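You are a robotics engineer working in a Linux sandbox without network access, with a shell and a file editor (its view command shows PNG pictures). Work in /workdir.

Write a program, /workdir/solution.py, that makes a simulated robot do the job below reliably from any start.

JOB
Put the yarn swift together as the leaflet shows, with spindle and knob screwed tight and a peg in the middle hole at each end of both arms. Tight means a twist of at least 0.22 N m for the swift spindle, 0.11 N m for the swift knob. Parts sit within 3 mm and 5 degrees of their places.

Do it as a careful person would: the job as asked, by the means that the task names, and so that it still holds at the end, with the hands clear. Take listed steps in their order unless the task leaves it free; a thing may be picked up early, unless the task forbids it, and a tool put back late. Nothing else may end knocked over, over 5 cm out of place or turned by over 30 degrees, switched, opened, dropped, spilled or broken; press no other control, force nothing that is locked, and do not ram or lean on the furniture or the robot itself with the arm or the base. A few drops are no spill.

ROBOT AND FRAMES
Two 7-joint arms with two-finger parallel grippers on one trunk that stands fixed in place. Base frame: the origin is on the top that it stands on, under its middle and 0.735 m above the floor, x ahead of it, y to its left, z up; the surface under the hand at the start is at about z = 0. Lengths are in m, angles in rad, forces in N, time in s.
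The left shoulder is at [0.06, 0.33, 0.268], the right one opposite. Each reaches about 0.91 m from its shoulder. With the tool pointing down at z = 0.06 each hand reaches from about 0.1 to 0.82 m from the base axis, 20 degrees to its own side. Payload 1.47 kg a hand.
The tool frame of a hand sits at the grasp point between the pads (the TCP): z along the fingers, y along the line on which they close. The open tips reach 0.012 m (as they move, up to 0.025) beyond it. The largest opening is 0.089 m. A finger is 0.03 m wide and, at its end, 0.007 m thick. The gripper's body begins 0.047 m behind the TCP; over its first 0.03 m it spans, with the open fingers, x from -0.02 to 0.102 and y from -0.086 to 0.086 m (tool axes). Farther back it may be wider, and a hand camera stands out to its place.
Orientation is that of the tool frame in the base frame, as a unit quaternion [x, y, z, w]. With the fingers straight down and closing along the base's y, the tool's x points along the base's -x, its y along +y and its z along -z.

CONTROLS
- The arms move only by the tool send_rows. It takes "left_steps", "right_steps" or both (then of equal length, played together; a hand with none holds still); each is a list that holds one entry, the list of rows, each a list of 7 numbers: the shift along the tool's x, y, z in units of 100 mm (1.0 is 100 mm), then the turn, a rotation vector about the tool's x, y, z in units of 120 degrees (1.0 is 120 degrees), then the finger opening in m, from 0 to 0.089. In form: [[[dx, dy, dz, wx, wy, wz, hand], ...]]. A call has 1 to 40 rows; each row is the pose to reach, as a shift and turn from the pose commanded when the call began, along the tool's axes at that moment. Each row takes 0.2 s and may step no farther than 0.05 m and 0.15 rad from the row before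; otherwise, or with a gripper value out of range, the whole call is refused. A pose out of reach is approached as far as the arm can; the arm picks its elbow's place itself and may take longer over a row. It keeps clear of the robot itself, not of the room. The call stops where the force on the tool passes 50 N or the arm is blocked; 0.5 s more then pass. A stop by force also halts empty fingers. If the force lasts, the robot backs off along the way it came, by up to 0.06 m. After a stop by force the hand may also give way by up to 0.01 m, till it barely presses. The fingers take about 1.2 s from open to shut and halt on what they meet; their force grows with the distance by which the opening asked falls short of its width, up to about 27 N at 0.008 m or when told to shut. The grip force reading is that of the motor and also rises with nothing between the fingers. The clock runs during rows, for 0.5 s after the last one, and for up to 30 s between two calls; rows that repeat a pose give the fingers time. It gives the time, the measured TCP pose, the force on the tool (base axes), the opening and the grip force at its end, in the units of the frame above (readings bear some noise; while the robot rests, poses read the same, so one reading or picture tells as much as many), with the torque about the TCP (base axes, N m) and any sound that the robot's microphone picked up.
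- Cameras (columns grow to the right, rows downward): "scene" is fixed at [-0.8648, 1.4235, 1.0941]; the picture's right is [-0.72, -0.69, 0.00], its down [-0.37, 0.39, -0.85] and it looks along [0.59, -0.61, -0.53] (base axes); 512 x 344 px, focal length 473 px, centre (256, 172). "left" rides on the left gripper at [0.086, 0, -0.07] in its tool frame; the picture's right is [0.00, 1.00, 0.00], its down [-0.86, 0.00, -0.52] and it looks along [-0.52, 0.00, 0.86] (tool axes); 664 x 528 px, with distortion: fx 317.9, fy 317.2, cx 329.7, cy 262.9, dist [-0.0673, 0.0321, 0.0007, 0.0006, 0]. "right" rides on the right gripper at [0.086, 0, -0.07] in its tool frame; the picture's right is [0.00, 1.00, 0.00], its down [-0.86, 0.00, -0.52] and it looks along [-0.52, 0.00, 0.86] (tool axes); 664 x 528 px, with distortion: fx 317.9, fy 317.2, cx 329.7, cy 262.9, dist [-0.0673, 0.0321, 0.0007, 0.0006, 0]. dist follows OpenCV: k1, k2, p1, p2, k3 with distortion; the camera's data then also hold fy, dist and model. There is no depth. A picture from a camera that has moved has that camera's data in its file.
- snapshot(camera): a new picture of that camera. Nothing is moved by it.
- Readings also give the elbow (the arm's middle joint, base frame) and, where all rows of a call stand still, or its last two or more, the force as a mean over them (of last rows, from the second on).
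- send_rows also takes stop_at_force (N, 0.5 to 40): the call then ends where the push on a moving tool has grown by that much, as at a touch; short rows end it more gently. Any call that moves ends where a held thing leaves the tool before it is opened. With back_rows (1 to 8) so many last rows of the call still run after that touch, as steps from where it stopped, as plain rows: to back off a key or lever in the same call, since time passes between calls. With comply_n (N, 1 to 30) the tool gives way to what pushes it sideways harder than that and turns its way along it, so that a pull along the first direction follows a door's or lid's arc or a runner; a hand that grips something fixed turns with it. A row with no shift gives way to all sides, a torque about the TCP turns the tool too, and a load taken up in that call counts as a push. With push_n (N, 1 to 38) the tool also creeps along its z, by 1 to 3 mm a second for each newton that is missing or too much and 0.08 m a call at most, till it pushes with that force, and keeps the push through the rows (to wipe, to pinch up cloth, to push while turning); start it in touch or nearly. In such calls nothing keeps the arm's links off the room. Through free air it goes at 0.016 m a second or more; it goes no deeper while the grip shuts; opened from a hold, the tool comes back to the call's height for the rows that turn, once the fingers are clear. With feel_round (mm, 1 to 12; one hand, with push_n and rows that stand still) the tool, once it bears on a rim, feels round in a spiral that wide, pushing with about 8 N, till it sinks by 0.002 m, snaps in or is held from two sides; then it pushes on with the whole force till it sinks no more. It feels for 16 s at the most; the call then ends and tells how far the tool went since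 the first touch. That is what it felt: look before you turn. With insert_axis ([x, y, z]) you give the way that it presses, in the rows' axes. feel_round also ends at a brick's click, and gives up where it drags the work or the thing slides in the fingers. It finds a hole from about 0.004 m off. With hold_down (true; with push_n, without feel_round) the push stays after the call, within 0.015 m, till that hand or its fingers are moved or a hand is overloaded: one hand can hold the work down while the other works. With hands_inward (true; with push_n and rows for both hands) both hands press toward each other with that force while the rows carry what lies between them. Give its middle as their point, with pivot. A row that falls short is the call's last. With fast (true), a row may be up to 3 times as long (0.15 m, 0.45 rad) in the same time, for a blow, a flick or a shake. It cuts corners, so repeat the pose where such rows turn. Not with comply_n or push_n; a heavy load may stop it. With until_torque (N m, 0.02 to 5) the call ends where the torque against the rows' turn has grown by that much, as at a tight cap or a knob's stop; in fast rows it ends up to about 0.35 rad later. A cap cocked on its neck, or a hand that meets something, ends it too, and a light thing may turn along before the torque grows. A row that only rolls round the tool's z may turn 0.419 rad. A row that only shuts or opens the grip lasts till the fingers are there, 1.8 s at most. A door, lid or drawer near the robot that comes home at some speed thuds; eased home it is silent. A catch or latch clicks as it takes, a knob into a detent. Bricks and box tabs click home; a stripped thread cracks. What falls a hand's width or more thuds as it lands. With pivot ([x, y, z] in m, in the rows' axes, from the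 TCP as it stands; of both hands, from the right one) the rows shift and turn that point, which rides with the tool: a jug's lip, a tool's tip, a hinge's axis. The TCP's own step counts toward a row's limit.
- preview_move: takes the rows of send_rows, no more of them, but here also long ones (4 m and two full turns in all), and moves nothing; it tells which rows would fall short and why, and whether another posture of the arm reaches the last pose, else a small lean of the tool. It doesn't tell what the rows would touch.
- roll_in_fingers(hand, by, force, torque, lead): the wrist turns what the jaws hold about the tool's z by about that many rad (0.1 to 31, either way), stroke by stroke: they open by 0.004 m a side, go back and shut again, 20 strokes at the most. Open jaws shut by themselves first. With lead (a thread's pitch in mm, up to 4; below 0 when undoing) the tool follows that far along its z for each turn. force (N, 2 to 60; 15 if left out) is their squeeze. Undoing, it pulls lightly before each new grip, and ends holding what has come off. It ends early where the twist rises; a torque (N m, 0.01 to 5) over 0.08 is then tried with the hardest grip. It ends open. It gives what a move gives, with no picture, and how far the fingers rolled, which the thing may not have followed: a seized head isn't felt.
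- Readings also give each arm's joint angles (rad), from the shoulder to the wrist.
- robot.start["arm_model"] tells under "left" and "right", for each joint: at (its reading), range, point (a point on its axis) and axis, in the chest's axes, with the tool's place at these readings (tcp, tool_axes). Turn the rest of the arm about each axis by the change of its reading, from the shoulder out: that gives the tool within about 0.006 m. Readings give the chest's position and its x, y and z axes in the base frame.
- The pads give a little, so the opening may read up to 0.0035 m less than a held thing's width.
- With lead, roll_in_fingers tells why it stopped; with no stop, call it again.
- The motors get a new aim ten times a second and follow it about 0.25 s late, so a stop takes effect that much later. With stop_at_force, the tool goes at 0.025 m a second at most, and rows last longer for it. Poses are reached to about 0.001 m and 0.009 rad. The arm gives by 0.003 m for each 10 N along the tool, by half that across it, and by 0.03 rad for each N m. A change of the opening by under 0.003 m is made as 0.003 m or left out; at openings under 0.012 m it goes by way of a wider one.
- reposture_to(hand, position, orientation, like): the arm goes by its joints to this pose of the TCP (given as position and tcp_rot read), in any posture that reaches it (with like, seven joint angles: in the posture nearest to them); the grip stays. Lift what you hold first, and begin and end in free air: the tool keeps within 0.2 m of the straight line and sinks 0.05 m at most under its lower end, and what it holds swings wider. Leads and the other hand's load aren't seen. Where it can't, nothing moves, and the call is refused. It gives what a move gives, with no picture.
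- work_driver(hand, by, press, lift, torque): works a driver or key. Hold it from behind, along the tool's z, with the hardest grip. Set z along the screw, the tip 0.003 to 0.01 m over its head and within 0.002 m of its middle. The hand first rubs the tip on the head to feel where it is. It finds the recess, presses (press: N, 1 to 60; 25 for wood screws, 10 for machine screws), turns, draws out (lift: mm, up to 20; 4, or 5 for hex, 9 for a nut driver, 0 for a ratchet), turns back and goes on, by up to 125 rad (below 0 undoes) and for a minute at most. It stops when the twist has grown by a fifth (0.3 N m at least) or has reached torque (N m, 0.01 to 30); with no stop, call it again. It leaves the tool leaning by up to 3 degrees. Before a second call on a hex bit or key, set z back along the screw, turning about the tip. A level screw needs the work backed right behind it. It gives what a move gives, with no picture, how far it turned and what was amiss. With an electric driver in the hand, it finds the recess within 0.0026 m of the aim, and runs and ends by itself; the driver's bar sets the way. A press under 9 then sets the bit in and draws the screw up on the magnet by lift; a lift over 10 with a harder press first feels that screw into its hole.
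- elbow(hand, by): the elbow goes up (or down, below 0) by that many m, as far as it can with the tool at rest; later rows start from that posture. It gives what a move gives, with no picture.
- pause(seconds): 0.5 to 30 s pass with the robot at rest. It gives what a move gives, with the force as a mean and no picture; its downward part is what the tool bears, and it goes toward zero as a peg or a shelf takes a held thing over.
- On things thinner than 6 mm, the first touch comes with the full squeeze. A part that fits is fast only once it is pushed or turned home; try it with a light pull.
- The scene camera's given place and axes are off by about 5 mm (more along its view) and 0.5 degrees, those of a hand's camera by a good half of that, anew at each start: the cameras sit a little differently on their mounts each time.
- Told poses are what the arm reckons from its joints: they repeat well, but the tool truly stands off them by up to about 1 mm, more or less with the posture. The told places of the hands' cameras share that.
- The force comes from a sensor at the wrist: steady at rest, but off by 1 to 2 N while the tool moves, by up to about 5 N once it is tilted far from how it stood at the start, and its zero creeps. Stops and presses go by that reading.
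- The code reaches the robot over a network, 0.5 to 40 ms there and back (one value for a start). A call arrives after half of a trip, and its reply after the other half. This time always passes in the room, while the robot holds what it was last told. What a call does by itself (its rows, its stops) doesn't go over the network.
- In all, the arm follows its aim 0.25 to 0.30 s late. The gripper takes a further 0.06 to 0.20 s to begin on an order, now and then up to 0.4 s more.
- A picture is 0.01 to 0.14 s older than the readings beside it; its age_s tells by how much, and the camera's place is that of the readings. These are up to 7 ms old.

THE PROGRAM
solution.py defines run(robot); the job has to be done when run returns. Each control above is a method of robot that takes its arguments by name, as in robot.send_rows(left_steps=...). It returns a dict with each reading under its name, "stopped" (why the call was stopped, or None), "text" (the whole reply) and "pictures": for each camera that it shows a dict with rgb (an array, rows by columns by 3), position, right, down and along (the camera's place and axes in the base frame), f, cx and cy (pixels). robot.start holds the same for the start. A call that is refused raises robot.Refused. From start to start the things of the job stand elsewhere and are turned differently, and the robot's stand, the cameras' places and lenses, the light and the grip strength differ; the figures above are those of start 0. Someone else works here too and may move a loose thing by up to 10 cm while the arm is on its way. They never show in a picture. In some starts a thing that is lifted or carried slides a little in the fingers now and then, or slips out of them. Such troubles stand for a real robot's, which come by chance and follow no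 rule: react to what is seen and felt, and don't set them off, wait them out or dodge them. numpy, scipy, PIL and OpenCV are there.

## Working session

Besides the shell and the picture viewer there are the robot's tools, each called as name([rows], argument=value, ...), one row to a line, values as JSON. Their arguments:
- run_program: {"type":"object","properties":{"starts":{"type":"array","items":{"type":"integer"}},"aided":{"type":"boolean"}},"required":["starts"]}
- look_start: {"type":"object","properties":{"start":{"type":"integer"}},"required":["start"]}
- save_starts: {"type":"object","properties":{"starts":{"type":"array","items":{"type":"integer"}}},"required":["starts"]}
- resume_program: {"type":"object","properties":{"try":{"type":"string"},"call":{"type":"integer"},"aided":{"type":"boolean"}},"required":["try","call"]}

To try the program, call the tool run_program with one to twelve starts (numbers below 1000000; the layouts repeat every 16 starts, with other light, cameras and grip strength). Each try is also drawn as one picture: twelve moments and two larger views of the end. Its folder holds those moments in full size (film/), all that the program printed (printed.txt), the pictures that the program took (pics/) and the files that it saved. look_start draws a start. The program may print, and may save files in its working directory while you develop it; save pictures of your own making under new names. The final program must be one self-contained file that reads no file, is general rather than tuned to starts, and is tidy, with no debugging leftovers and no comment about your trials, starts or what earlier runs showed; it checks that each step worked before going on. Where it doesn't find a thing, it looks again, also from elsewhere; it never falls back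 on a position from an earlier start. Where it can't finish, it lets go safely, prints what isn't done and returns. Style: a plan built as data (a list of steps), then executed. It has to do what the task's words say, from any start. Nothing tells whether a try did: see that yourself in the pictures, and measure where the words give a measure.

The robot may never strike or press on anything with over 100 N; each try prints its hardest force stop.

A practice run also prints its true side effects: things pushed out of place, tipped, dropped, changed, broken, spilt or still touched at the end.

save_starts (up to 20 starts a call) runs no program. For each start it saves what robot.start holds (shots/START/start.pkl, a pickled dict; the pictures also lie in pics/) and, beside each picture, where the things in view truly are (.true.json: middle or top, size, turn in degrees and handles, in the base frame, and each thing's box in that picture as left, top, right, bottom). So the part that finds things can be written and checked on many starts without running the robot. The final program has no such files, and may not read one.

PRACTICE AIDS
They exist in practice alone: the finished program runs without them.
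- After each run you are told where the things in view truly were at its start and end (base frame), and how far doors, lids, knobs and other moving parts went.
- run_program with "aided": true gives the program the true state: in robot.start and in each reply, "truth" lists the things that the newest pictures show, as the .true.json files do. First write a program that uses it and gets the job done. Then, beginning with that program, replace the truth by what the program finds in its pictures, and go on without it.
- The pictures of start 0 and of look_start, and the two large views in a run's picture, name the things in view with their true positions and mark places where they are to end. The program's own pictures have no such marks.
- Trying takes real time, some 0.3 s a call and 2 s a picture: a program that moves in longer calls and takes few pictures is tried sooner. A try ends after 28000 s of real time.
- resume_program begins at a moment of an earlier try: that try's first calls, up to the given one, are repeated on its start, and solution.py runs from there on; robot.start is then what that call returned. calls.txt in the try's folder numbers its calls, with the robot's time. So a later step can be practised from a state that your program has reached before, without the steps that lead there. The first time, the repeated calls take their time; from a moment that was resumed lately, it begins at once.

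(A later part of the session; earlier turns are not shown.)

```bash
cd /workdir && wc -l src/* && cat src/a_geom.py src/b_see.py
```

```text
  221 src/a_geom.py
  260 src/b_see.py
  187 src/c_find.py
  220 src/d_hand.py
  338 src/e_work.py
  349 src/f_job.py
 1575 total
"""Put the yarn swift together.

The hand cameras find the parts and measure them by fitting their known outlines to the pictures.
Grasps and paths are checked against a height map of what was seen, and every fit is made by feel.
PLAN, at the end of the file, lists the steps; run() carries them out.  Units: m, rad, N, N m.
"""
import contextlib
import functools
import itertools
import math
from dataclasses import dataclass, replace

import cv2
import numpy as np
from scipy.spatial.transform import Rotation

PI = math.pi
inv = np.linalg.inv
norm = np.linalg.norm


class Setback(Exception):
    """Something did not go as meant; the message tells what was seen or felt."""


# ---------------------------------------------------------------- poses (4 x 4 matrices)

def pose(place=(0, 0, 0), turn=(0, 0, 0)):
    result = np.eye(4)
    result[:3, :3] = cv2.Rodrigues(np.array(turn, float))[0]
    result[:3, 3] = place
    return result


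def shift(x=0.0, y=0.0, z=0.0):
    return pose((x, y, z))


def about(x=0.0, y=0.0, z=0.0):
    return pose(turn=(x, y, z))


def apply(frame, points):
    """Points given in a frame, or in each of a stack of frames, as seen from outside."""
    return np.asarray(points) @ np.swapaxes(frame[..., :3, :3], -1, -2) + frame[..., None, :3, 3]


def placed(frame, place):
    return shift(*(place - frame[:3, 3])) @ frame


def turn_of(frame):
    return Rotation.from_matrix(frame[:3, :3]).as_rotvec()


def apart(a, b):
    """Distance and angle between two poses."""
    return norm(a[:3, 3] - b[:3, 3]), norm(turn_of(inv(a) @ b))


def close(a, b):
    distance, angle = apart(a, b)
    return distance < 0.012 and angle < 0.12


def wrap(angle, period=2 * PI):
    return (angle + period / 2) % period - period / 2


def heading(vector):
    return math.atan2(vector[1], vector[0])


def lean(axis):
    """The shortest turn that takes the vertical to this axis."""
    pivot = np.array([-axis[1], axis[0], 0.0])
    size = norm(pivot)
    return pivot / size * math.atan2(size, axis[2]) if size > 1e-9 else np.array([PI * (axis[2] < 0), 0, 0])


def tilt(frame):
    return norm(lean(frame[:3, 2]))


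def levelled(frame, share=1.0):
    """The frame with that share of its tilt taken out."""
    return placed(pose(turn=-share * lean(frame[:3, 2])) @ frame, frame[:3, 3])


DOWN = about(y=PI)


def tool(yaw, pitch=0.0):
    """The tool pointing down; a negative pitch leans the wrist toward the camera's side."""
    return about(z=yaw) @ about(y=pitch) @ DOWN


def between(start, end, share):
    return shift(*share * (end - start)[:3, 3]) @ start @ about(*share * turn_of(inv(start) @ end))


def line(start, end, step, turn_step=0.13):
    """Poses along the straight way from one pose to another."""
    distance, angle = apart(start, end)
    count = max(1, math.ceil(distance / step), math.ceil(angle / turn_step))
    return [between(start, end, k / count) for k in range(1, count + 1)]


# ---------------------------------------------------------------- the parts

# A paint is two colour directions; going into a thing, the colour grows along one of them.
PAINTS = {
    'red': ((1.0, -1.2, 0.0), (1.0, -1.2, 0.0)),
    'pale': ((0.4, 0.9, -0.6), (0.4, 0.9, -0.6)),
    'white': ((0.0, 0.1, 0.9), (-0.8, 0.0, 0.8)),
    'steel': ((0.0, 0.2, 0.6), (-0.8, 0.0, 0.6)),
    'green': ((-0.9, 0.4, 0.0), (-0.9, 0.4, 0.0)),
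    'bore': ((-0.4, -0.4, -0.2), (-0.4, -0.4, -0.2)),
    'crease': ((0.4, 0.3, 0.1), (-0.4, -0.3, -0.1)),
}


def box(xs, ys, zs):
    return np.array(list(itertools.product(xs, ys, zs)), float)


def surface(sides, spacing):
    """Points all over the faces of a box."""
    points = box(*(np.linspace(*side, math.ceil(abs(side[1] - side[0]) / spacing) + 1) for side in sides))
    return points[((points == points.min(0)) | (points == points.max(0))).any(1)]


def circle(radius, z, x=0.0, count=36):
    angles = np.arange(count) * 2 * PI / count
    return np.column_stack([x + radius * np.cos(angles), radius * np.sin(angles), np.full(count, z)])


def lathe(*profile):
    return np.vstack([circle(radius, z) for radius, z in profile])


@dataclass(frozen=True, eq=False)
class Shape:
    """A part, upright as in the finished swift, with its origin in the middle of the face it sits on."""
    solids: tuple           # convex pieces: (corners, paint)
    bores: tuple = ()       # holes seen from above: (x, z, radius), the middle one first
    width: float = 0.0      # between the fingers
    height: float = 0.0     # of the piece that is gripped
    length: float = 0.0     # of a bar, along x; 0 for a round part
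    notch_up: bool = False

    @property
    def corners(self):
        return np.vstack([corners for corners, _ in self.solids])

    def skin(self):
        """Points all over the part."""
        pieces = []
        for corners, _ in self.solids:
            points = surface(np.column_stack([corners.min(0), corners.max(0)]), 0.012)
            if not self.length:
                points[:, :2] /= (norm(points[:, :2], axis=1, keepdims=True) / corners[:, 0].max()).clip(1)
            pieces.append(points)
        return np.vstack(pieces)


def bar(length, width, height, paint, notch_up, bore, peg_holes=()):
    sides, gap = (-width / 2, width / 2), width / 2 + 0.0004
    whole, notched = ((0, height / 2), (height / 2, height))[::1 if notch_up else -1]
    solids = [box((end * gap, end * length / 2), sides, notched) for end in (-1, 1)]
    solids.append(box((-length / 2, length / 2), sides, whole))
    bores = [(0.0, height / 2 if notch_up else height, bore)]
    bores += [(end * x, height, 0.005) for end in (-1, 1) for x in peg_holes]
    return Shape(tuple((solid, paint) for solid in solids), tuple(bores), width, height, length, notch_up)


PEG_HOLES = (0.11, 0.145, 0.18)
LOWER_FOOT = bar(0.24, 0.032, 0.022, 'red', True, 0.0035)
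UPPER_FOOT = bar(0.24, 0.032, 0.022, 'red', False, 0.0043)
LOWER_ARM = bar(0.4, 0.028, 0.018, 'pale', True, 0.0043, PEG_HOLES)
UPPER_ARM = bar(0.4, 0.028, 0.018, 'pale', False, 0.0043, PEG_HOLES)
ARMS = (LOWER_ARM, UPPER_ARM)
RING = Shape(((lathe((0.0144, 0), (0.015, 0.0006), (0.015, 0.0074), (0.0144, 0.008)), 'white'),),
             ((0.0, 0.007, 0.0043),), 0.03, 0.008)
KNOB = Shape(((lathe((0.014, 0), (0.016, 0.002), (0.016, 0.022), (0.014, 0.024)), 'red'),), (), 0.032, 0.024)
SPINDLE = Shape(((lathe((0.0157, 0), (0.017, 0.0013), (0.017, 0.0231), (0.0157, 0.0244)), 'red'),
                 (lathe((0.0022, -0.0165), (0.0032, -0.0155), (0.0032, 0)), 'steel'),
                 (lathe((0.0034, 0.0244), (0.0034, 0.068), (0.0024, 0.069)), 'steel')), (), 0.034, 0.0244)
PEG = Shape(((lathe((0.0088, 0), (0.0073, 0.078)), 'red'),
             (lathe((0.0073, 0.076), (0.01, 0.079), (0.01, 0.082), (0.0082, 0.0855)), 'red'),
             (lathe((0.0038, -0.016), (0.0047, -0.015), (0.0047, 0)), 'red')), (), 0.016, 0.085)
BOARD_TOP, RACK_TOP, LEAFLET_TOP = 0.009, 0.027, 0.275
BOARD = Shape(((box((-0.46, 0.46), (-0.15, 0.15), (0, BOARD_TOP)), 'green'),), (), 0.3, BOARD_TOP, 0.92)
RACK = Shape(((box((-0.09, 0.09), (-0.016, 0.016), (0, 0.018)), 'pale'),), (), 0.032, 0.018, 0.18)
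BLOCK = Shape(((box((-0.018, 0.018), (-0.018, 0.018), (0, 0.018)), 'pale'),), ((0.0, 0.018, 0.0045),),
              0.036, 0.018, 0.036)


@dataclass(eq=False)
class Part:
    name: str
    shape: Shape
    pose: np.ndarray = None     # None while it is not known
    base: 'Part' = None         # what it is mounted on; None while it is loose
    astray: bool = False        # whether pose is only where it was lost

    @property
    def middle(self):
        return apply(self.pose, [(0, 0, self.shape.height / 2)])[0]

    def at(self, frame):
        return replace(self, pose=frame)

    def skin(self):
        return apply(self.pose, self.shape.skin)

    def gap(self, points, axes=3):
        """How far the nearest of the points lies from the box round the part; with 2 axes, as seen from above."""
        local, corners = apply(inv(self.pose), points), self.shape.corners
        return norm((local - local.clip(corners.min(0), corners.max(0)))[:, :axes], axis=1).min()
# ---------------------------------------------------------------- pictures

SHOULDERS = {'left': np.array([0.06, 0.33, 0.268]), 'right': np.array([0.06, -0.33, 0.268])}
COLUMNS = [(*shoulder[:2], 0.064) for shoulder in SHOULDERS.values()] + [(0.03, 0.0, 0.05)]   # x, y, radius


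def finger_reach(opening):
    """How far the finger tips stand beyond the TCP."""
    return float(np.interp(opening, (0.03, 0.04, 0.05, 0.07, 0.089), (0.025, 0.024, 0.0229, 0.0186, 0.0121)))


def finger_boxes(opening):
    """The fingers and their links in the tool's frame, as (xs, ys, zs)."""
    inner, tip = opening / 2, finger_reach(opening)
    pieces = ((0.015, 0.007, 0.0, 0.02), (0.015, 0.013, 0.018, 0.04), (0.018, 0.024, 0.036, 0.06),
              (0.018, 0.045, 0.055, 0.085))
    return [((-wide, wide), (side * inner, side * (inner + thick)), (tip - end, tip - start))
            for side in (-1, 1) for wide, thick, start, end in pieces]


class View:
    """A picture of a hand camera.  mount is that camera's correction: a shift and a turn in its own axes."""

    def __init__(self, picture, mount, tcp, opening):
        self.image = cv2.GaussianBlur(picture['rgb'].astype(np.float32), (0, 0), 0.7)
        axes = np.column_stack([picture['right'], picture['down'], picture['along']])
        self.told = pose(picture['position'], Rotation.from_matrix(axes).as_rotvec())
        self.focal = np.array([picture['f'], picture.get('fy', picture['f'])])
        self.centre = np.array([picture['cx'], picture['cy']])
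        self.distortion = picture.get('dist', (0, 0, 0, 0, 0))
        self.mount, self.tcp, self.opening = mount, tcp, opening
        self.refresh()

    def refresh(self):
        """Take up the present correction, and mask what the gripper hides."""
        self.camera = self.told @ pose(self.mount[:3], self.mount[3:])
        self.free = np.ones(self.image.shape[:2], np.uint8)
        for piece in finger_boxes(self.opening):
            self.paint(self.free, apply(self.tcp, box(*piece)), 0)
        self.free[-50:] = 0
        self.free = cv2.erode(self.free, np.ones((5, 5), np.uint8), borderValue=0)

    def paint(self, image, corners, value):
        if self.depth(corners).min() > 0.005:
            cv2.fillConvexPoly(image, cv2.convexHull(self.project(corners).round().astype(np.int32)), value)

    def depth(self, points):
        return (points - self.camera[:3, 3]) @ self.camera[:3, 2]

    def rays(self, points):
        local = (points - self.camera[:3, 3]) @ self.camera[:3, :3]
        return local[..., :2] / np.maximum(local[..., 2:], 0.005)

    def project(self, points):
        k1, k2, p1, p2, k3 = self.distortion
        x, y = np.moveaxis(self.rays(points), -1, 0)
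        r = np.minimum(x * x + y * y, 2.5)
        gain = 1 + r * (k1 + r * (k2 + r * k3))
        bent = [x * gain + 2 * p1 * x * y + p2 * (r + 2 * x * x), y * gain + 2 * p2 * x * y + p1 * (r + 2 * y * y)]
        return np.stack(bent, -1) * self.focal + self.centre

    def sample(self, image, pixels):
        """Values of an image at a 2-d array of pixel places; 0 outside it."""
        return cv2.remap(image, pixels.clip(-9, 9999).astype(np.float32), None, cv2.INTER_LINEAR)

    def shows(self, pixels):
        return self.sample(self.free, pixels) > 0


# ---------------------------------------------------------------- fitting outlines

FLAT = (0.01, 0.01, 0.0003, 0.002, 0.002, 0.2)      # how far a pose may be off: x, y, z and turns about them
LEANING = (0.01, 0.01, 0.004, 0.3, 0.3, 0.2)
LEVEL = (0.005, 0.005, 1e-6, 1e-6, 1e-6, 0.05)
IN_PLACE = (0.003, 0.003, 0.0003, 0.04, 0.04, 0.04)
BETWEEN_FINGERS = (0.003, 0.003, 0.0005, 0.005, 0.005, 0.03)
IN_FINGERS = (0.002, 0.001, 0.001, 0.01, 0.05, 0.01)    # along and about the tool's axes
SLIDING = (0.006, 0.001, 0.004, 0.02, 0.2, 0.02)
MOUNT_SLACK = (0.003, 0.003, 0.005, 0.006, 0.006, 0.006)
PICTURE_DRIFT = 1.0                                 # pixels


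class Silhouette:
    """The outline of a convex solid in a view."""

    def __init__(self, view, corners, paint):
        rays = view.rays(corners)
        order = cv2.convexHull((rays * 1000).astype(np.float32), returnPoints=False).ravel()
        sides = np.roll(rays[order], -1, 0) - rays[order]
        self.corners, self.paint, self.top = corners[order], paint, corners[:, 2].max()
        self.depths = np.maximum(view.depth(self.corners), 0.005)
        self.lengths = norm(sides, axis=1) + 1e-12
        self.normals = np.column_stack([sides[:, 1], -sides[:, 0]]) / self.lengths[:, None]
        self.offsets = (rays[order] * self.normals).sum(1)

    def points(self, spacing):
        """Points of the solid, evenly spread along the outline, and its outward normals there."""
        ends = np.concatenate([[0], np.cumsum(np.minimum(self.lengths, 3))])
        along = np.arange(spacing / 2, ends[-1], spacing)
        side = np.searchsorted(ends, along) - 1
        following = (side + 1) % len(self.corners)
        share = (along - ends[side]) / np.diff(ends)[side]
        near, far = (1 - share) / self.depths[side], share / self.depths[following]
        share = (far / (near + far))[:, None]
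        return self.corners[side] * (1 - share) + self.corners[following] * share, self.normals[side]

    def covers(self, rays):
        return (rays @ self.normals.T - self.offsets).max(1) < 0


def silhouettes(view, part):
    return [Silhouette(view, apply(part.pose, corners), paint) for corners, paint in part.shape.solids]


BORDER, CREASE, FAINT = 0, -1, -2       # labels of outline points; k > 0 is the rim of the kth bore


def outline(view, part, own, foreign):
    """Where a part should show edges: points, outward normals, paints and labels."""
    shape, pixel, to_part = part.shape, 1 / view.focal[0], inv(part.pose)
    facing = np.sign(apply(to_part, [view.camera[:3, 3]])[0, 2])
    pieces = []
    for solid, (corners, paint) in zip(own, shape.solids):
        covers = [each for each in own if each is not solid] + foreign
        pieces.append((solid, 4 * pixel, FAINT if paint == 'steel' else BORDER, covers, None))
        if paint != 'steel' and shape is not BOARD:
            face = corners[facing * corners[:, 2] > (facing * corners[:, 2]).max() - 0.0015]
            pieces.append((Silhouette(view, apply(part.pose, face), 'crease'), 4 * pixel,
                           CREASE if shape.length else FAINT, covers, solid))
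    for label, (x, z, radius) in enumerate(shape.bores, 1):
        rim = Silhouette(view, apply(part.pose, circle(radius, z, x)), 'bore')
        pieces.append((rim, rim.lengths.sum() / 16, label, foreign, None))
    found = []
    for piece, spacing, label, covers, within in pieces:
        points, normals = piece.points(spacing)
        if len(points):
            keep = view.shows(view.project(points)[None])[0] & (view.depth(points) > 0.02)
            rays, out = view.rays(points), 1.5 * pixel * normals
            for cover in covers:
                keep &= ~(cover.covers(rays + out) & (cover.paint == piece.paint))
                keep &= ~((cover.covers(rays + out) | cover.covers(rays - out)) & (cover.top > points[:, 2] + 0.001))
            if within is not None:
                keep &= within.covers(rays + 2 * out)
            if shape.length and shape is not BOARD:     # a bar's lower edges are lost in its shadow
                keep &= np.abs(apply(to_part, points)[:, 2] - shape.height * (facing < 0)) > 0.001
            count = keep.sum()
            found.append((points[keep], normals[keep], np.tile(PAINTS[piece.paint], (count, 1, 1)),
                          np.full(count, label), np.full(count, piece.paint in ('bore', 'crease'))))
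    return [np.concatenate(column) for column in zip(*found)]


def find_edges(view, pixels, normals, paints, by_brightness, reach):
    """Offset and strength of the likeliest edge along each normal, within reach pixels."""
    steps = np.arange(-reach - 2, reach + 2.01, 0.5)
    lines = pixels[:, None] + steps[None, :, None] * normals[:, None]
    across = (normals[:, ::-1] * (-1, 1))[:, None]
    colour = sum(view.sample(view.image, lines + k * across) for k in (-1.2, 0, 1.2)) / 3
    slope = np.einsum('nsc,npc->nsp', colour[:, :-2] - colour[:, 2:], paints).max(2)
    free = view.shows(lines)
    peak = free[:, :-2] & free[:, 2:] & (slope >= np.roll(slope, 1, 1)) & (slope > np.roll(slope, -1, 1))
    peak[:, [0, -1]] = False
    index, steps = np.arange(1, len(steps) - 1), steps[1:-1]
    inner, outer = (colour[:, (index + k).clip(0, len(index) + 1)] + 4 for k in (-3, 3))
    light_in, light_out = inner.sum(2, keepdims=True), outer.sum(2, keepdims=True)
    change = norm(inner / light_in - outer / light_out, axis=2) + 0.08 * np.abs(np.log(light_in / light_out))[..., 0]
    score = np.where(by_brightness[:, None], slope, change * np.sqrt((slope / 12).clip(0, 1)))
    best = (score * peak * np.exp(-0.6 * (steps / reach) ** 2)).argmax(1).clip(1, len(steps) - 2)
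    rows = np.arange(len(best))
    before, at, after = (slope[rows, best + k] for k in (-1, 0, 1))
    offset = steps[best] + (0.25 * (before - after) / np.minimum(before - 2 * at + after, -1e-6)).clip(-0.3, 0.3)
    return offset, at * peak[rows, best]


@dataclass
class Fit:
    parts: list         # at their fitted poses
    marks: np.ndarray   # per outline point: view, part, label, whether on an edge, whether red just inside

    def share(self, view=None, part=None, label=None):
        """The share of the chosen outline points that lie on an edge."""
        marks = self.marks[(self.marks[:, 2] != FAINT) | (self.marks[:, 3] > 0)]
        for column, wanted in enumerate((view, part, label)):
            if wanted is not None:
                marks = marks[marks[:, column] == wanted]
        return marks[:, 3].sum() / max(len(marks), 12)

    @property
    def quality(self):
        """From 0 to 1: how well the first part fits, by its edges, its middle hole and its colour."""
        shape, own = self.parts[0].shape, self.marks[(self.marks[:, 1] == 0) & (self.marks[:, 2] == BORDER)]
        edges = (self.share(part=0) + max((self.share(view, 0) for view in set(own[:, 0])), default=0)) / 2
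        red = own[:, 4].sum() / max(len(own), 1)
        plausible = red > 0.3 if shape.solids[0][1] == 'red' else red < 0.6
        return (0.6 * edges + 0.4 * self.share(part=0, label=1) if shape.bores else edges) * (1 if plausible else 0.5)

    @property
    def pose(self):
        return self.parts[0].pose


def fit(parts, views, slack, frame=None, swing=0.0, reach=8, others=(), mount=None):
    """Move the parts as one body, about the frame's origin and axes, till their outlines lie on the views' edges.

    The swift's arms may also swing singly about the frame's z.  Others only hide things.  A given mount is fitted as well.
    The unknowns are: the body's pose, the swings, a small drift of each picture, and the mount.
    """
    frame = parts[0].pose if frame is None else frame
    local = [inv(frame) @ part.pose for part in parts]
    swings = [max(swing * (part.shape in ARMS), 1e-7) for part in parts]
    drifts = [PICTURE_DRIFT if len(views) > 1 else 1e-3] * 2 * len(views)
    slack = np.concatenate([slack, swings, drifts, MOUNT_SLACK if mount is not None else []])
    state = np.concatenate([np.zeros(6 + len(swings) + len(drifts)), mount if mount is not None else []])
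    drift = state[6 + len(swings):][:len(drifts)].reshape(-1, 2)
    hiding = [[solid for other in others for solid in silhouettes(view, other)] for view in views]

    def moved():
        body = frame @ pose(state[:3], state[3:6])
        return body, [part.at(body @ about(z=state[6 + k]) @ local[k]) for k, part in enumerate(parts)]

    marks = np.zeros((0, 5), int)
    for span in [r for r in (20, 14, 11, 8, 6, 4) if r <= reach] + [3, 2, 2]:
        body, now = moved()
        rows, edges, labels, reds = [], [], [], []
        for v, view in enumerate(views):
            solids = [silhouettes(view, part) for part in now]
            for k, part in enumerate(now):
                foreign = hiding[v] + [solid for j, group in enumerate(solids) if j != k for solid in group]
                edge = outline(view, part, solids[k], foreign)
                if not edge or len(edge[0]) < 3:
                    continue
                points, normals, paints, label, by_brightness = edge
                pixels = view.project(points)
                pull = ((view.project(points + 1e-5 * np.eye(3)[:, None]) - pixels) * normals).sum(2).T / 1e-5
                twist = np.cross(points - body[:3, 3], pull) @ body[:3, :3]
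                row = [pull @ frame[:3, :3], twist, twist[:, 2:] * (np.arange(len(parts)) == k),
                       np.kron(np.arange(len(views)) == v, normals)]
                if mount is not None:
                    axes = view.camera[:3, :3]
                    row += [-pull @ axes, -np.cross(points - view.camera[:3, 3], pull) @ axes]
                rows.append(np.hstack(row))
                edges.append(find_edges(view, pixels + drift[v], normals, paints, by_brightness, span))
                labels += [(v, k, each) for each in label]
                inside = view.sample(view.image, (pixels + drift[v] - 2.5 * normals)[None])[0] + 3
                reds += list(inside[:, 0] > 1.35 * inside[:, 1])
        if not rows:
            break
        rows, (offset, strength) = np.vstack(rows), np.hstack(edges)
        step = np.zeros(len(state))
        for round_ in range(6):
            scale = max(0.6, span / (1 + round_) / 1.5)
            weight = ((strength - 2) / 8).clip(0, 1) / (1 + ((offset - rows @ step) / scale) ** 2) ** 2 / (2 * scale) ** 2
            step = np.linalg.solve(rows.T @ (rows * weight[:, None]) + np.diag(slack ** -2.0),
                                   rows.T @ (weight * offset) - state / slack ** 2)
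        state += step
        marks = np.column_stack([labels, (np.abs(offset - rows @ step) < 1.3) & (strength > 4), reds])
        if mount is not None:
            mount[:] = state[-6:]
            for view in views:
                view.refresh()
    return Fit(moved()[1], marks)
```

```bash
cd /workdir && cat src/c_find.py
```

```text
# ---------------------------------------------------------------- finding things

CELL = 0.002    # of the maps
UPRIGHT, LYING = np.eye(4), about(y=PI / 2)
SPINDLE_DIP = 0.28      # the spindle lies on its collar alone, or also on its tip
RESTS = {SPINDLE: [LYING], PEG: [UPRIGHT, LYING], KNOB: [UPRIGHT, LYING]}


def disc(diameter):
    cells = int(diameter / CELL) | 1
    return cv2.getStructuringElement(cv2.MORPH_ELLIPSE, (cells, cells))


def spread(views, points):
    """What the views show at a grid of points, as maps of how red, green, white and hole-like it is there."""
    total, weights = np.zeros((4, *points.shape[:2]), np.float32), np.full(points.shape[:2], 1e-3, np.float32)
    for view in views:
        clear = view.free.copy()
        for x, y, radius in COLUMNS:
            view.paint(clear, lathe((radius, 0), (radius - 0.015, 0.08)) + (x, y, 0), 0)
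        pixels, depth = view.project(points), view.depth(points)
        weight = (view.sample(clear, pixels) * (depth > 0.03) / (depth ** 2 + 0.01)).astype(np.float32)
        if weight.any():
            red, green, blue = np.log(np.moveaxis(view.sample(view.image, pixels), -1, 0) + 3)
            total += weight * np.stack([((red - green - 0.22) / 0.15).clip(0, 1) * (blue - green > -0.85),
                                        ((green - red - 0.02) / 0.08).clip(0, 1) * (green > blue),
                                        cv2.morphologyEx(blue, cv2.MORPH_TOPHAT, disc(0.042)).clip(0, 0.5) * 2,
                                        cv2.morphologyEx(green, cv2.MORPH_BLACKHAT, disc(0.016)).clip(0, 0.7) / 0.7])
            weights += weight
    maps = dict(zip(('red', 'green', 'white', 'bore'), total / weights))
    return dict(maps, steel=maps['white'])


def grid(low, high):
    """Points at height 0; rows go along y and columns along x."""
    x, y = np.meshgrid(np.arange(low[0], high[0], CELL), np.arange(low[1], high[1], CELL))
    return np.stack([x, y, np.zeros_like(x)], -1)


def fill(image, corners, origin, value):
    """Draw the plan of a convex solid into a map whose first cell lies at origin."""
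    cells = ((corners[:, :2] - origin) / CELL * 16).round().astype(np.int32)
    cv2.fillConvexPoly(image, cv2.convexHull(cells), value, shift=4)


def templates(shape, frame):
    """Kernels, by kind of map, that answer to the shape lying so, with its middle over the origin."""
    half = math.ceil(np.abs(apply(frame, shape.corners)[:, :2]).max() / CELL) + 6
    masks, whole = {}, np.zeros((2 * half + 1,) * 2, np.uint8)
    for corners, paint in shape.solids:
        for mask in (masks.setdefault(paint, np.zeros_like(whole)), whole):
            fill(mask, apply(frame, corners), -half * CELL, 1)
    margins = {paint: cv2.dilate(mask, disc(0.018)) * (1 - whole) for paint, mask in masks.items()}
    if shape.bores and frame[2, 2] > 0.9:
        masks['bore'] = np.zeros_like(whole)
        for x, z, radius in shape.bores:
            fill(masks['bore'], apply(frame, circle(radius - 0.0015, z, x)), -half * CELL, 1)
        margins['bore'] = whole * (1 - cv2.dilate(masks['bore'], disc(0.008)))
    return {paint: (mask / mask.sum() - 0.8 * margins[paint] / margins[paint].sum()).astype(np.float32)
            for paint, mask in masks.items() if paint != 'pale'}


def squared(part, dip=SPINDLE_DIP):
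    """The nearest pose in which the part stands or lies squarely on the table, the board or the rack."""
    up = part.pose[2, :3]
    if part.shape.length or abs(up[2]) > 0.7:
        rest = np.sign(up) * (np.abs(up) == np.abs(up).max())
    else:
        rest = up * (1, 1, 0) + (0, 0, -dip * (part.shape is SPINDLE and up[2] < -dip / 2))
    frame = pose(part.middle, -lean(part.pose[:3, :3] @ rest)) @ shift(*-part.middle) @ part.pose
    if part.shape is PEG and rest[2] > 0.5:
        return shift(z=RACK_TOP - frame[2, 3]) @ frame
    lowest = apply(frame, part.shape.corners)[:, 2].min()
    return shift(z=BOARD_TOP * (lowest > BOARD_TOP / 2) - lowest) @ frame


def measure(part, views, others=(), reach=8):
    """The best fit of a loose part near its pose; it is taken to lean only where that fits clearly better."""
    def attempt(frame, slack, span):
        guess = part.at(frame)
        return fit([guess], views, slack, shift(*guess.middle), reach=span, others=others)

    free, retries = attempt(part.pose, LEANING, reach), []
    if 0.2 < free.quality < 0.8 and part.shape.length:
        retries = [squared(free.parts[0]) @ shift(x) for x in (-0.016, -0.008, 0.008, 0.016)]
    elif 0.2 < free.quality < 0.8 and part.shape in (RING, KNOB):
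        retries = [pose(free.parts[0].middle, (0.55 * math.cos(way), 0.55 * math.sin(way), 0))
                   @ shift(z=-part.shape.height / 2) for way in np.arange(6) * PI / 3]
    elif free.quality < 0.6 and part.shape is PEG and tilt(part.pose) < 0.6:
        retries = [levelled(part.pose) @ about(size * math.cos(way), size * math.sin(way))
                   for size in (0.15, 0.3) for way in np.arange(12) * PI / 6]
    free = max([free] + [attempt(frame, LEANING, 6) for frame in retries], key=lambda each: each.quality)
    square = attempt(squared(free.parts[0]), FLAT, 6)
    return square if square.quality > free.quality - (0.02 if part.shape.length else 0.08) else free


class Scene:
    """What is known of the table: the board and the things on and around it."""

    def __init__(self, parts, board=None):
        self.parts = {part.name: part for part in parts}
        self.board = board

    def known(self, *without):
        return [part for part in self.parts.values()
                if part.pose is not None and part.name not in [other.name for other in without]]

    def off_board(self, points):
        """How far points lie outside the board's edge; below 0 on the board."""
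        local = apply(inv(self.board.pose), points)
        return (np.abs(local[..., :2]) - (BOARD.length / 2, BOARD.width / 2)).max(-1)

    def ground(self, points):
        return BOARD_TOP * (self.off_board(points) < 0)

    def leaflet(self, points):
        """The height to keep above for the leaflet, which leans back from the board's far edge."""
        local = apply(inv(self.board.pose), points)
        beyond = local[..., 1] - BOARD.width / 2 - 0.012
        return (beyond * 1.4).clip(0, LEAFLET_TOP) * (np.abs(local[..., 0]) < 0.36)

    def find_board(self, views):
        """The board's x runs along it to the right, and its y away from the robot."""
        points = grid((-0.2, -0.9), (0.8, 0.9)) + (0, 0, BOARD_TOP)
        green = cv2.morphologyEx((spread(views, points)['green'] > 0.5).astype(np.uint8), cv2.MORPH_OPEN, disc(0.02))
        _, patches, sizes, _ = cv2.connectedComponentsWithStats(cv2.dilate(green, disc(0.07)))
        cells = points[(patches == sizes[1:, cv2.CC_STAT_AREA].argmax() + 1) & (green > 0)] if green.any() else []
        if len(cells) * CELL ** 2 < 0.3 * BOARD.length * BOARD.width:
            raise Setback('the green board is not in the pictures')
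        middle, size, angle = cv2.minAreaRect(cells[:, :2].astype(np.float32))
        yaw = wrap(math.radians(angle) + PI / 2 * (size[0] < size[1]) + PI / 2, PI) - PI / 2
        guess = Part('board', BOARD, pose((*middle, 0), (0, 0, yaw)))
        self.board = fit([guess], views, FLAT, reach=14, others=self.known()).parts[0]

    def candidates(self, part, rest, views, around, radius):
        """Poses, best first, at which the maps look like the part resting so."""
        area = apply(self.board.pose, box((-0.68, 0.68), (-0.45, 0.3), (0,)))[:, :2]
        low, high = area.min(0), area.max(0)
        if around is not None:
            margin = radius + part.shape.length / 2 + 0.05
            low, high = np.maximum(low, around[:2] - margin), np.minimum(high, around[:2] + margin)
        if (high - low).min() < 0.05:
            return []
        points, frame = grid(low, high), rest @ shift(z=-part.shape.height / 2)
        frame = shift(z=-apply(frame, part.shape.corners)[:, 2].min()) @ frame
        floor, upright = self.ground(points), rest[2, 2] > 0.9
        feature = part.shape.bores[-1][1] if part.shape.bores else 0.93 * part.shape.height
        level = apply(frame, [(0, 0, feature if upright else part.shape.height / 2)])[0, 2]
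        maps = spread(views, points + (floor + level)[..., None] * (0, 0, 1))
        taken = (self.leaflet(points) > 0.02).astype(np.uint8)
        for other in self.known(part):
            for corners, _ in other.shape.solids:
                fill(taken, apply(other.pose, corners), low, 1)
        extent = norm(apply(frame, part.shape.corners)[:, :2], axis=1).max()
        if part.shape.length:
            yaws = np.arange(0, PI, 0.006 / extent)
        else:
            yaws = [0.0] if abs(rest[2, 2]) > 0.9 else np.arange(0, 2 * PI, 0.008 / extent)
        best, which = np.full(floor.shape, -9.0, np.float32), np.zeros(floor.shape)
        maps = {paint: each * (1 - taken) for paint, each in maps.items()}
        for yaw in yaws:
            score = sum(cv2.filter2D(maps[paint], -1, kernel, borderType=cv2.BORDER_CONSTANT)
                        for paint, kernel in templates(part.shape, about(z=yaw) @ frame).items())
            which[score > best] = yaw
            best = np.maximum(best, score)
        peaks = (best == cv2.dilate(best, disc(0.03))) & (best > 0.2) & (taken == 0)
        if around is not None:
            peaks &= norm(points[..., :2] - around[:2], axis=2) < radius
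        order = np.argsort(2 * self.off_board(points[peaks]).clip(0) - best[peaks])[:8]
        return [pose(point + (0, 0, z), (0, 0, yaw)) @ frame
                for point, z, yaw in zip(points[peaks][order], floor[peaks][order], which[peaks][order])]

    def search(self, part, views, around=None, radius=0.2):
        """The best fit of the part in the views, however it rests; None if it is not there."""
        others, best = self.known(part), None
        rests = RESTS.get(part.shape, [UPRIGHT])
        for frame in (frame for rest in rests for frame in self.candidates(part, rest, views, around, radius)):
            guess = part.at(frame)
            near = sorted((view for view in views if view.shows(view.project(guess.middle)[None, None]).all()),
                          key=lambda view: norm(view.camera[:3, 3] - guess.middle))[:3]
            found = measure(guess.at(squared(guess)), near, others, 6)
            if found.quality > (best.quality if best else 0.55) and all(
                    other.gap([found.parts[0].middle]) > 0 for other in others):
                best = found
                if best.quality > 0.88:
                    break
        return best
```

```bash
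cd /workdir && cat src/d_hand.py
```

```text
# ---------------------------------------------------------------- room to move

GRIPPER_BOXES = [((-0.02, 0.102), (-0.05, 0.05), (-0.077, -0.047)), ((-0.04, 0.11), (-0.06, 0.06), (-0.12, -0.077)),
                 ((-0.06, -0.04), (-0.025, 0.025), (-0.125, -0.077)), ((-0.05, 0.05), (-0.06, 0.06), (-0.3, -0.12))]
FULL_OPENING = 0.089


@functools.lru_cache
def gripper_points(opening):
    return np.vstack([surface(sides, 0.008) for sides in finger_boxes(opening)]
                     + [surface(sides, 0.017) for sides in GRIPPER_BOXES])


def drawn_back(frame, distance):
    """A tool pose moved out to that distance from the nearer arm's base; a leaning tool goes out backward."""
    offset = min(((frame[:3, 3] - each)[:2] for each in SHOULDERS.values()), key=norm)
    way = 0.2 * offset / norm(offset) - frame[:2, 2] * (frame[:2, 2] @ offset < 0)
    return shift(*way / norm(way) * max(distance - norm(offset), 0)) @ frame


class Terrain:
    """The heights of all that stands on the table, each thing widened by a margin."""
    ORIGIN, SIZE = np.array([-0.4, -1.1]), np.array([700, 1100])

    def __init__(self, scene, margin, *without):
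        self.scene = scene
        solids = [apply(part.pose, corners) for part in scene.known(*without) for corners, _ in part.shape.solids]
        for x, y, radius in COLUMNS:
            solids += [circle(radius - margin, 0.012) + (x, y, 0), circle(radius - 0.012 - margin / 2, 0.5) + (x, y, 0)]
        heights = np.zeros(self.SIZE[::-1], np.float32)
        for solid in sorted(solids, key=lambda solid: solid[:, 2].max()):
            fill(heights, solid, self.ORIGIN, solid[:, 2].max())
        self.heights = cv2.dilate(heights, disc(2 * margin))

    def clearance(self, points):
        """The least height of the points over what is under them."""
        if self.scene.board is None:
            return points[..., 2].min(-1) - LEAFLET_TOP
        cells = ((points[..., :2] - self.ORIGIN) / CELL).round().astype(int).clip(0, self.SIZE - 1)
        floor = np.maximum(self.scene.ground(points), self.scene.leaflet(points))
        return (points[..., 2] - np.maximum(floor, self.heights[cells[..., 1], cells[..., 0]])).min(-1)


# ---------------------------------------------------------------- a hand

TWIST_RANGE = (-2 * PI + 0.25, -0.25)   # of the tool's yaw against the arm's azimuth
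GIVE = np.array([0.00015, 0.00015, 0.0003])     # how the arm yields along the tool's axes, per N


class Hand:
    """One arm with its gripper and camera.  aim is the commanded pose, tcp the measured one."""

    def __init__(self, robot, side):
        self.robot, self.side, self.shoulder = robot, side, SHOULDERS[side]
        self.outward = 1 if side == 'left' else -1
        self.mount = np.zeros(6)
        self.load = self.grip = self.taken_at = None    # the part held, its pose in the tool's frame, the tool's then
        self.read(robot.start)
        self.aim, self.opening = self.tcp, FULL_OPENING

    def read(self, reply):
        def reading(name):
            return np.array(reply[f'{self.side}_{name}'])
        self.tcp = pose(reading('position'), Rotation.from_quat(reading('tcp_rot')).as_rotvec())
        self.force, self.torque, self.width = reading('wrist_force'), reading('ft_torque'), float(reading('width'))
        self.twist = self.outward * reading('joint angles')[6] - PI

    def look(self):
        reply = self.robot.snapshot(camera=self.side)
        return View(reply['pictures'][self.side], self.mount, self.tcp, self.width)

    # Poses round the shoulder: radius, azimuth, height, twist, and the tool's lean about two level axes.

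    def polar(self, frame, twist=-PI):
        offset = frame[:3, 3] - self.shoulder
        azimuth = heading(offset)
        turned = about(z=-azimuth) @ frame @ DOWN
        leaning = lean(turned[:3, 2])
        yaw = heading((pose(turn=-leaning) @ turned)[:3, 0])
        return np.array([norm(offset[:2]), azimuth, frame[2, 3], twist + wrap(yaw - twist), *leaning[:2]])

    def unpolar(self, radius, azimuth, height, twist, lean_x=0.0, lean_y=0.0):
        return (shift(*self.shoulder[:2], height) @ about(z=azimuth) @ shift(radius)
                @ about(lean_x, lean_y) @ tool(twist))

    def arc(self, start, end):
        change = end - start
        length = norm([change[0], change[1] * max(start[0], end[0]), change[2]])
        turn = (norm(change[4:]) + abs(change[1] + change[3])
                + abs(change[1]) * max(norm(start[4:]), norm(end[4:])))
        count = math.ceil(max(length / 0.04, turn / 0.13) - 1e-6)
        return [self.unpolar(*(start + change * k / count)) for k in range(1, count + 1)]

    def strain(self, frame):
        """A guess at how awkward a pose is for the arm; infinite where it is plainly out of reach."""
        points = apply(frame, [(0, -0.03, -0.09), (0, 0.03, -0.09), (0, 0, -0.3)])     # the palm's sides, the wrist
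        room = min((norm((points - each)[:, :2], axis=1) - (0.128, 0.128, 0.178)).min() for each in SHOULDERS.values())
        stretch, twist = norm(points[2] - self.shoulder), self.polar(frame)[3]
        if room < 0 or stretch > 0.725 or not TWIST_RANGE[0] < twist < TWIST_RANGE[1]:
            return math.inf
        return max(0.07 - room, 0) * 10 + max(stretch - 0.6, 0) * 8 + 0.02 * (twist + PI) ** 2

    def body(self, sag=0.0):
        """Points of the gripper and its load, which may sag that far to either side, in the tool's frame."""
        if self.load is None:
            return gripper_points(self.opening)
        return np.vstack([gripper_points(round(self.width, 3))]
                         + [self.load.at(about(y=angle) @ self.grip).skin() for angle in {-sag, sag}])

    def ways(self, start, end, terrain, keep_out):
        """Ways between two polar poses, as (height, stops), that do their turning that far from the arms' bases."""
        body = self.body(sag=0.1)
        first, last = (self.polar(drawn_back(self.unpolar(*each), keep_out), each[3]) for each in (start, end))
        swept = np.eye(6)[3] * (last[1] - first[1])
        for detour in ([], [np.r_[first[:3], last[3:]] + swept], [np.r_[last[:3], first[3:]] - swept],
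                       [np.r_[0.36, (first[1:] + last[1:]) / 2]]):
            if all(TWIST_RANGE[0] < each[3] < TWIST_RANGE[1] for each in detour):
                stops = np.array([start, first, *detour, last, end]) * (1, 1, 0, 1, 1, 1)
                needs = [0.018 - terrain.clearance(apply(np.array([self.unpolar(*a)] + self.arc(a, b)), body)).min()
                         for a, b in zip(stops, stops[1:])]
                stops[:, 2] = np.max([needs[:1] + needs, needs + needs[-1:],
                                      [start[2]] * 2 + [min(start[2], end[2])] * len(detour) + [end[2]] * 2], axis=0)
                yield max(needs) + 0.02 * len(detour), [start, *stops, end]

    def route(self, goal, terrain):
        """Poses to the goal: straight up, across as low as the terrain allows, and straight down."""
        start, end = self.polar(self.aim, self.twist), self.polar(goal)
        far = norm((self.aim - goal)[:2, 3]) > 0.05 or norm(end[3:] - start[3:]) > 0.5
        for keep_out in (0.27 * far, 0):
            ways = itertools.islice(self.ways(start, end, terrain, keep_out), None if far else 1)
            height, stops = min(ways, key=lambda way: way[0])
            if height < 0.4:
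                return [each for a, b in zip(stops, stops[1:]) for each in self.arc(a, b)] + [goal]
        raise Setback(f'the {self.side} hand has no clear way')

    def rows(self, poses, opening):
        rows, last = [], np.zeros(3)
        for step in inv(self.aim) @ np.array(poses):
            turn = turn_of(step)
            last = min((turn * (1 + laps * 2 * PI / max(norm(turn), 1e-9)) for laps in (0, -1, 1, -2)),
                       key=lambda each: norm(each - last))
            rows.append([*map(float, step[:3, 3] / 0.1), *map(float, last / (2 * PI / 3)), float(opening)])
        return {self.side + '_steps': [rows]}

    def reaches(self, poses, opening):
        poses = poses[::-math.ceil(len(poses) / 36)][::-1]
        try:
            return self.robot.preview_move(**self.rows(poses, opening))['text'].startswith('every row is in reach')
        except self.robot.Refused:
            return False

    def send(self, poses, **options):
        """One call through the poses.  Returns whether it was stopped."""
        reply = self.robot.send_rows(**self.rows(poses, self.opening), **options)
        self.read(reply)
        (distance, angle), (miss, turn_miss) = apart(self.aim, poses[-1]), apart(poses[-1], self.tcp)
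        lost = reply['stopped'] or miss > 0.005 or turn_miss > 0.05
        trust = 1.0 if lost else min(1.0, 10 * distance + angle)
        self.aim = between(poses[-1], self.tcp, trust)
        if self.load is not None:
            self.load.pose = self.tcp @ self.grip
            if self.width < self.load.shape.width - 0.007:
                part, self.load = self.load, None
                part.astray = True
                raise Setback(f'the {part.name} slipped out of the {self.side} hand')
        return bool(reply['stopped'])

    def play(self, poses):
        """Go through the poses in free air and come to rest."""
        poses = poses + poses[-1:] * 2
        for k in range(0, len(poses), 22):
            chunk = poses[k:k + 22]
            if self.send(chunk) or apart(self.tcp, chunk[-1])[0] > 0.012 or apart(self.tcp, chunk[-1])[1] > 0.1:
                raise Setback(f'the {self.side} hand was held up on its way')

    def glide(self, goal, step=0.03):
        self.play(line(self.aim, goal, step))

    def rise(self, by, step=0.02):
        self.glide(shift(z=by) @ self.aim, step)

    def lower(self, height, force, step):
        """Go straight down to that height, or till the force grows by that much.  Returns whether it touched."""
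        goal = shift(z=height - self.aim[2, 3]) @ self.aim
        poses = line(self.aim, goal, step)
        for k in range(0, len(poses), 40):
            if self.send(poses[k:k + 40], stop_at_force=force):
                self.aim = shift(z=self.tcp[2, 3] - height) @ goal
                return True
        return False

    def descend(self, goal, what):
        """Go over the goal and straight down to it, round something; a touch at the very end is no matter."""
        self.glide(shift(z=self.aim[2, 3] - goal[2, 3]) @ goal)
        if self.lower(goal[2, 3], 5, 0.004):
            if self.tcp[2, 3] > goal[2, 3] + 0.003:
                raise Setback(f'the fingers met something on their way down to {what}')
            self.rise(0.002)

    def circle(self, centre, first, last):
        """Go once round a pose, on a level spiral from the first radius to the last."""
        shares = np.linspace(0, 1, 7 + round(2500 * (first + last)))
        places = (first + shares * (last - first)) * np.exp(2j * PI * shares)
        self.send([shift(place.real, place.imag) @ centre for place in (*places, places[-1])])

    def roll(self, angle, step, **options):
        """Turn about the tool's axis, clockwise from above.  Returns whether it was stopped."""
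        count = min(math.ceil(abs(angle) / step), 40)
        return self.send([self.aim @ about(z=angle * k / count) for k in range(1, count + 1)], **options)

    def set_opening(self, opening):
        if opening != self.opening:
            self.opening = opening
            self.send([self.aim])

    def ease(self, free_force):
        """Give way till the force reads as it did in free air."""
        axes = self.tcp[:3, :3]
        self.send([shift(*axes @ (GIVE * ((self.force - free_force) @ axes))) @ self.aim] * 2)
        self.aim = self.tcp
```

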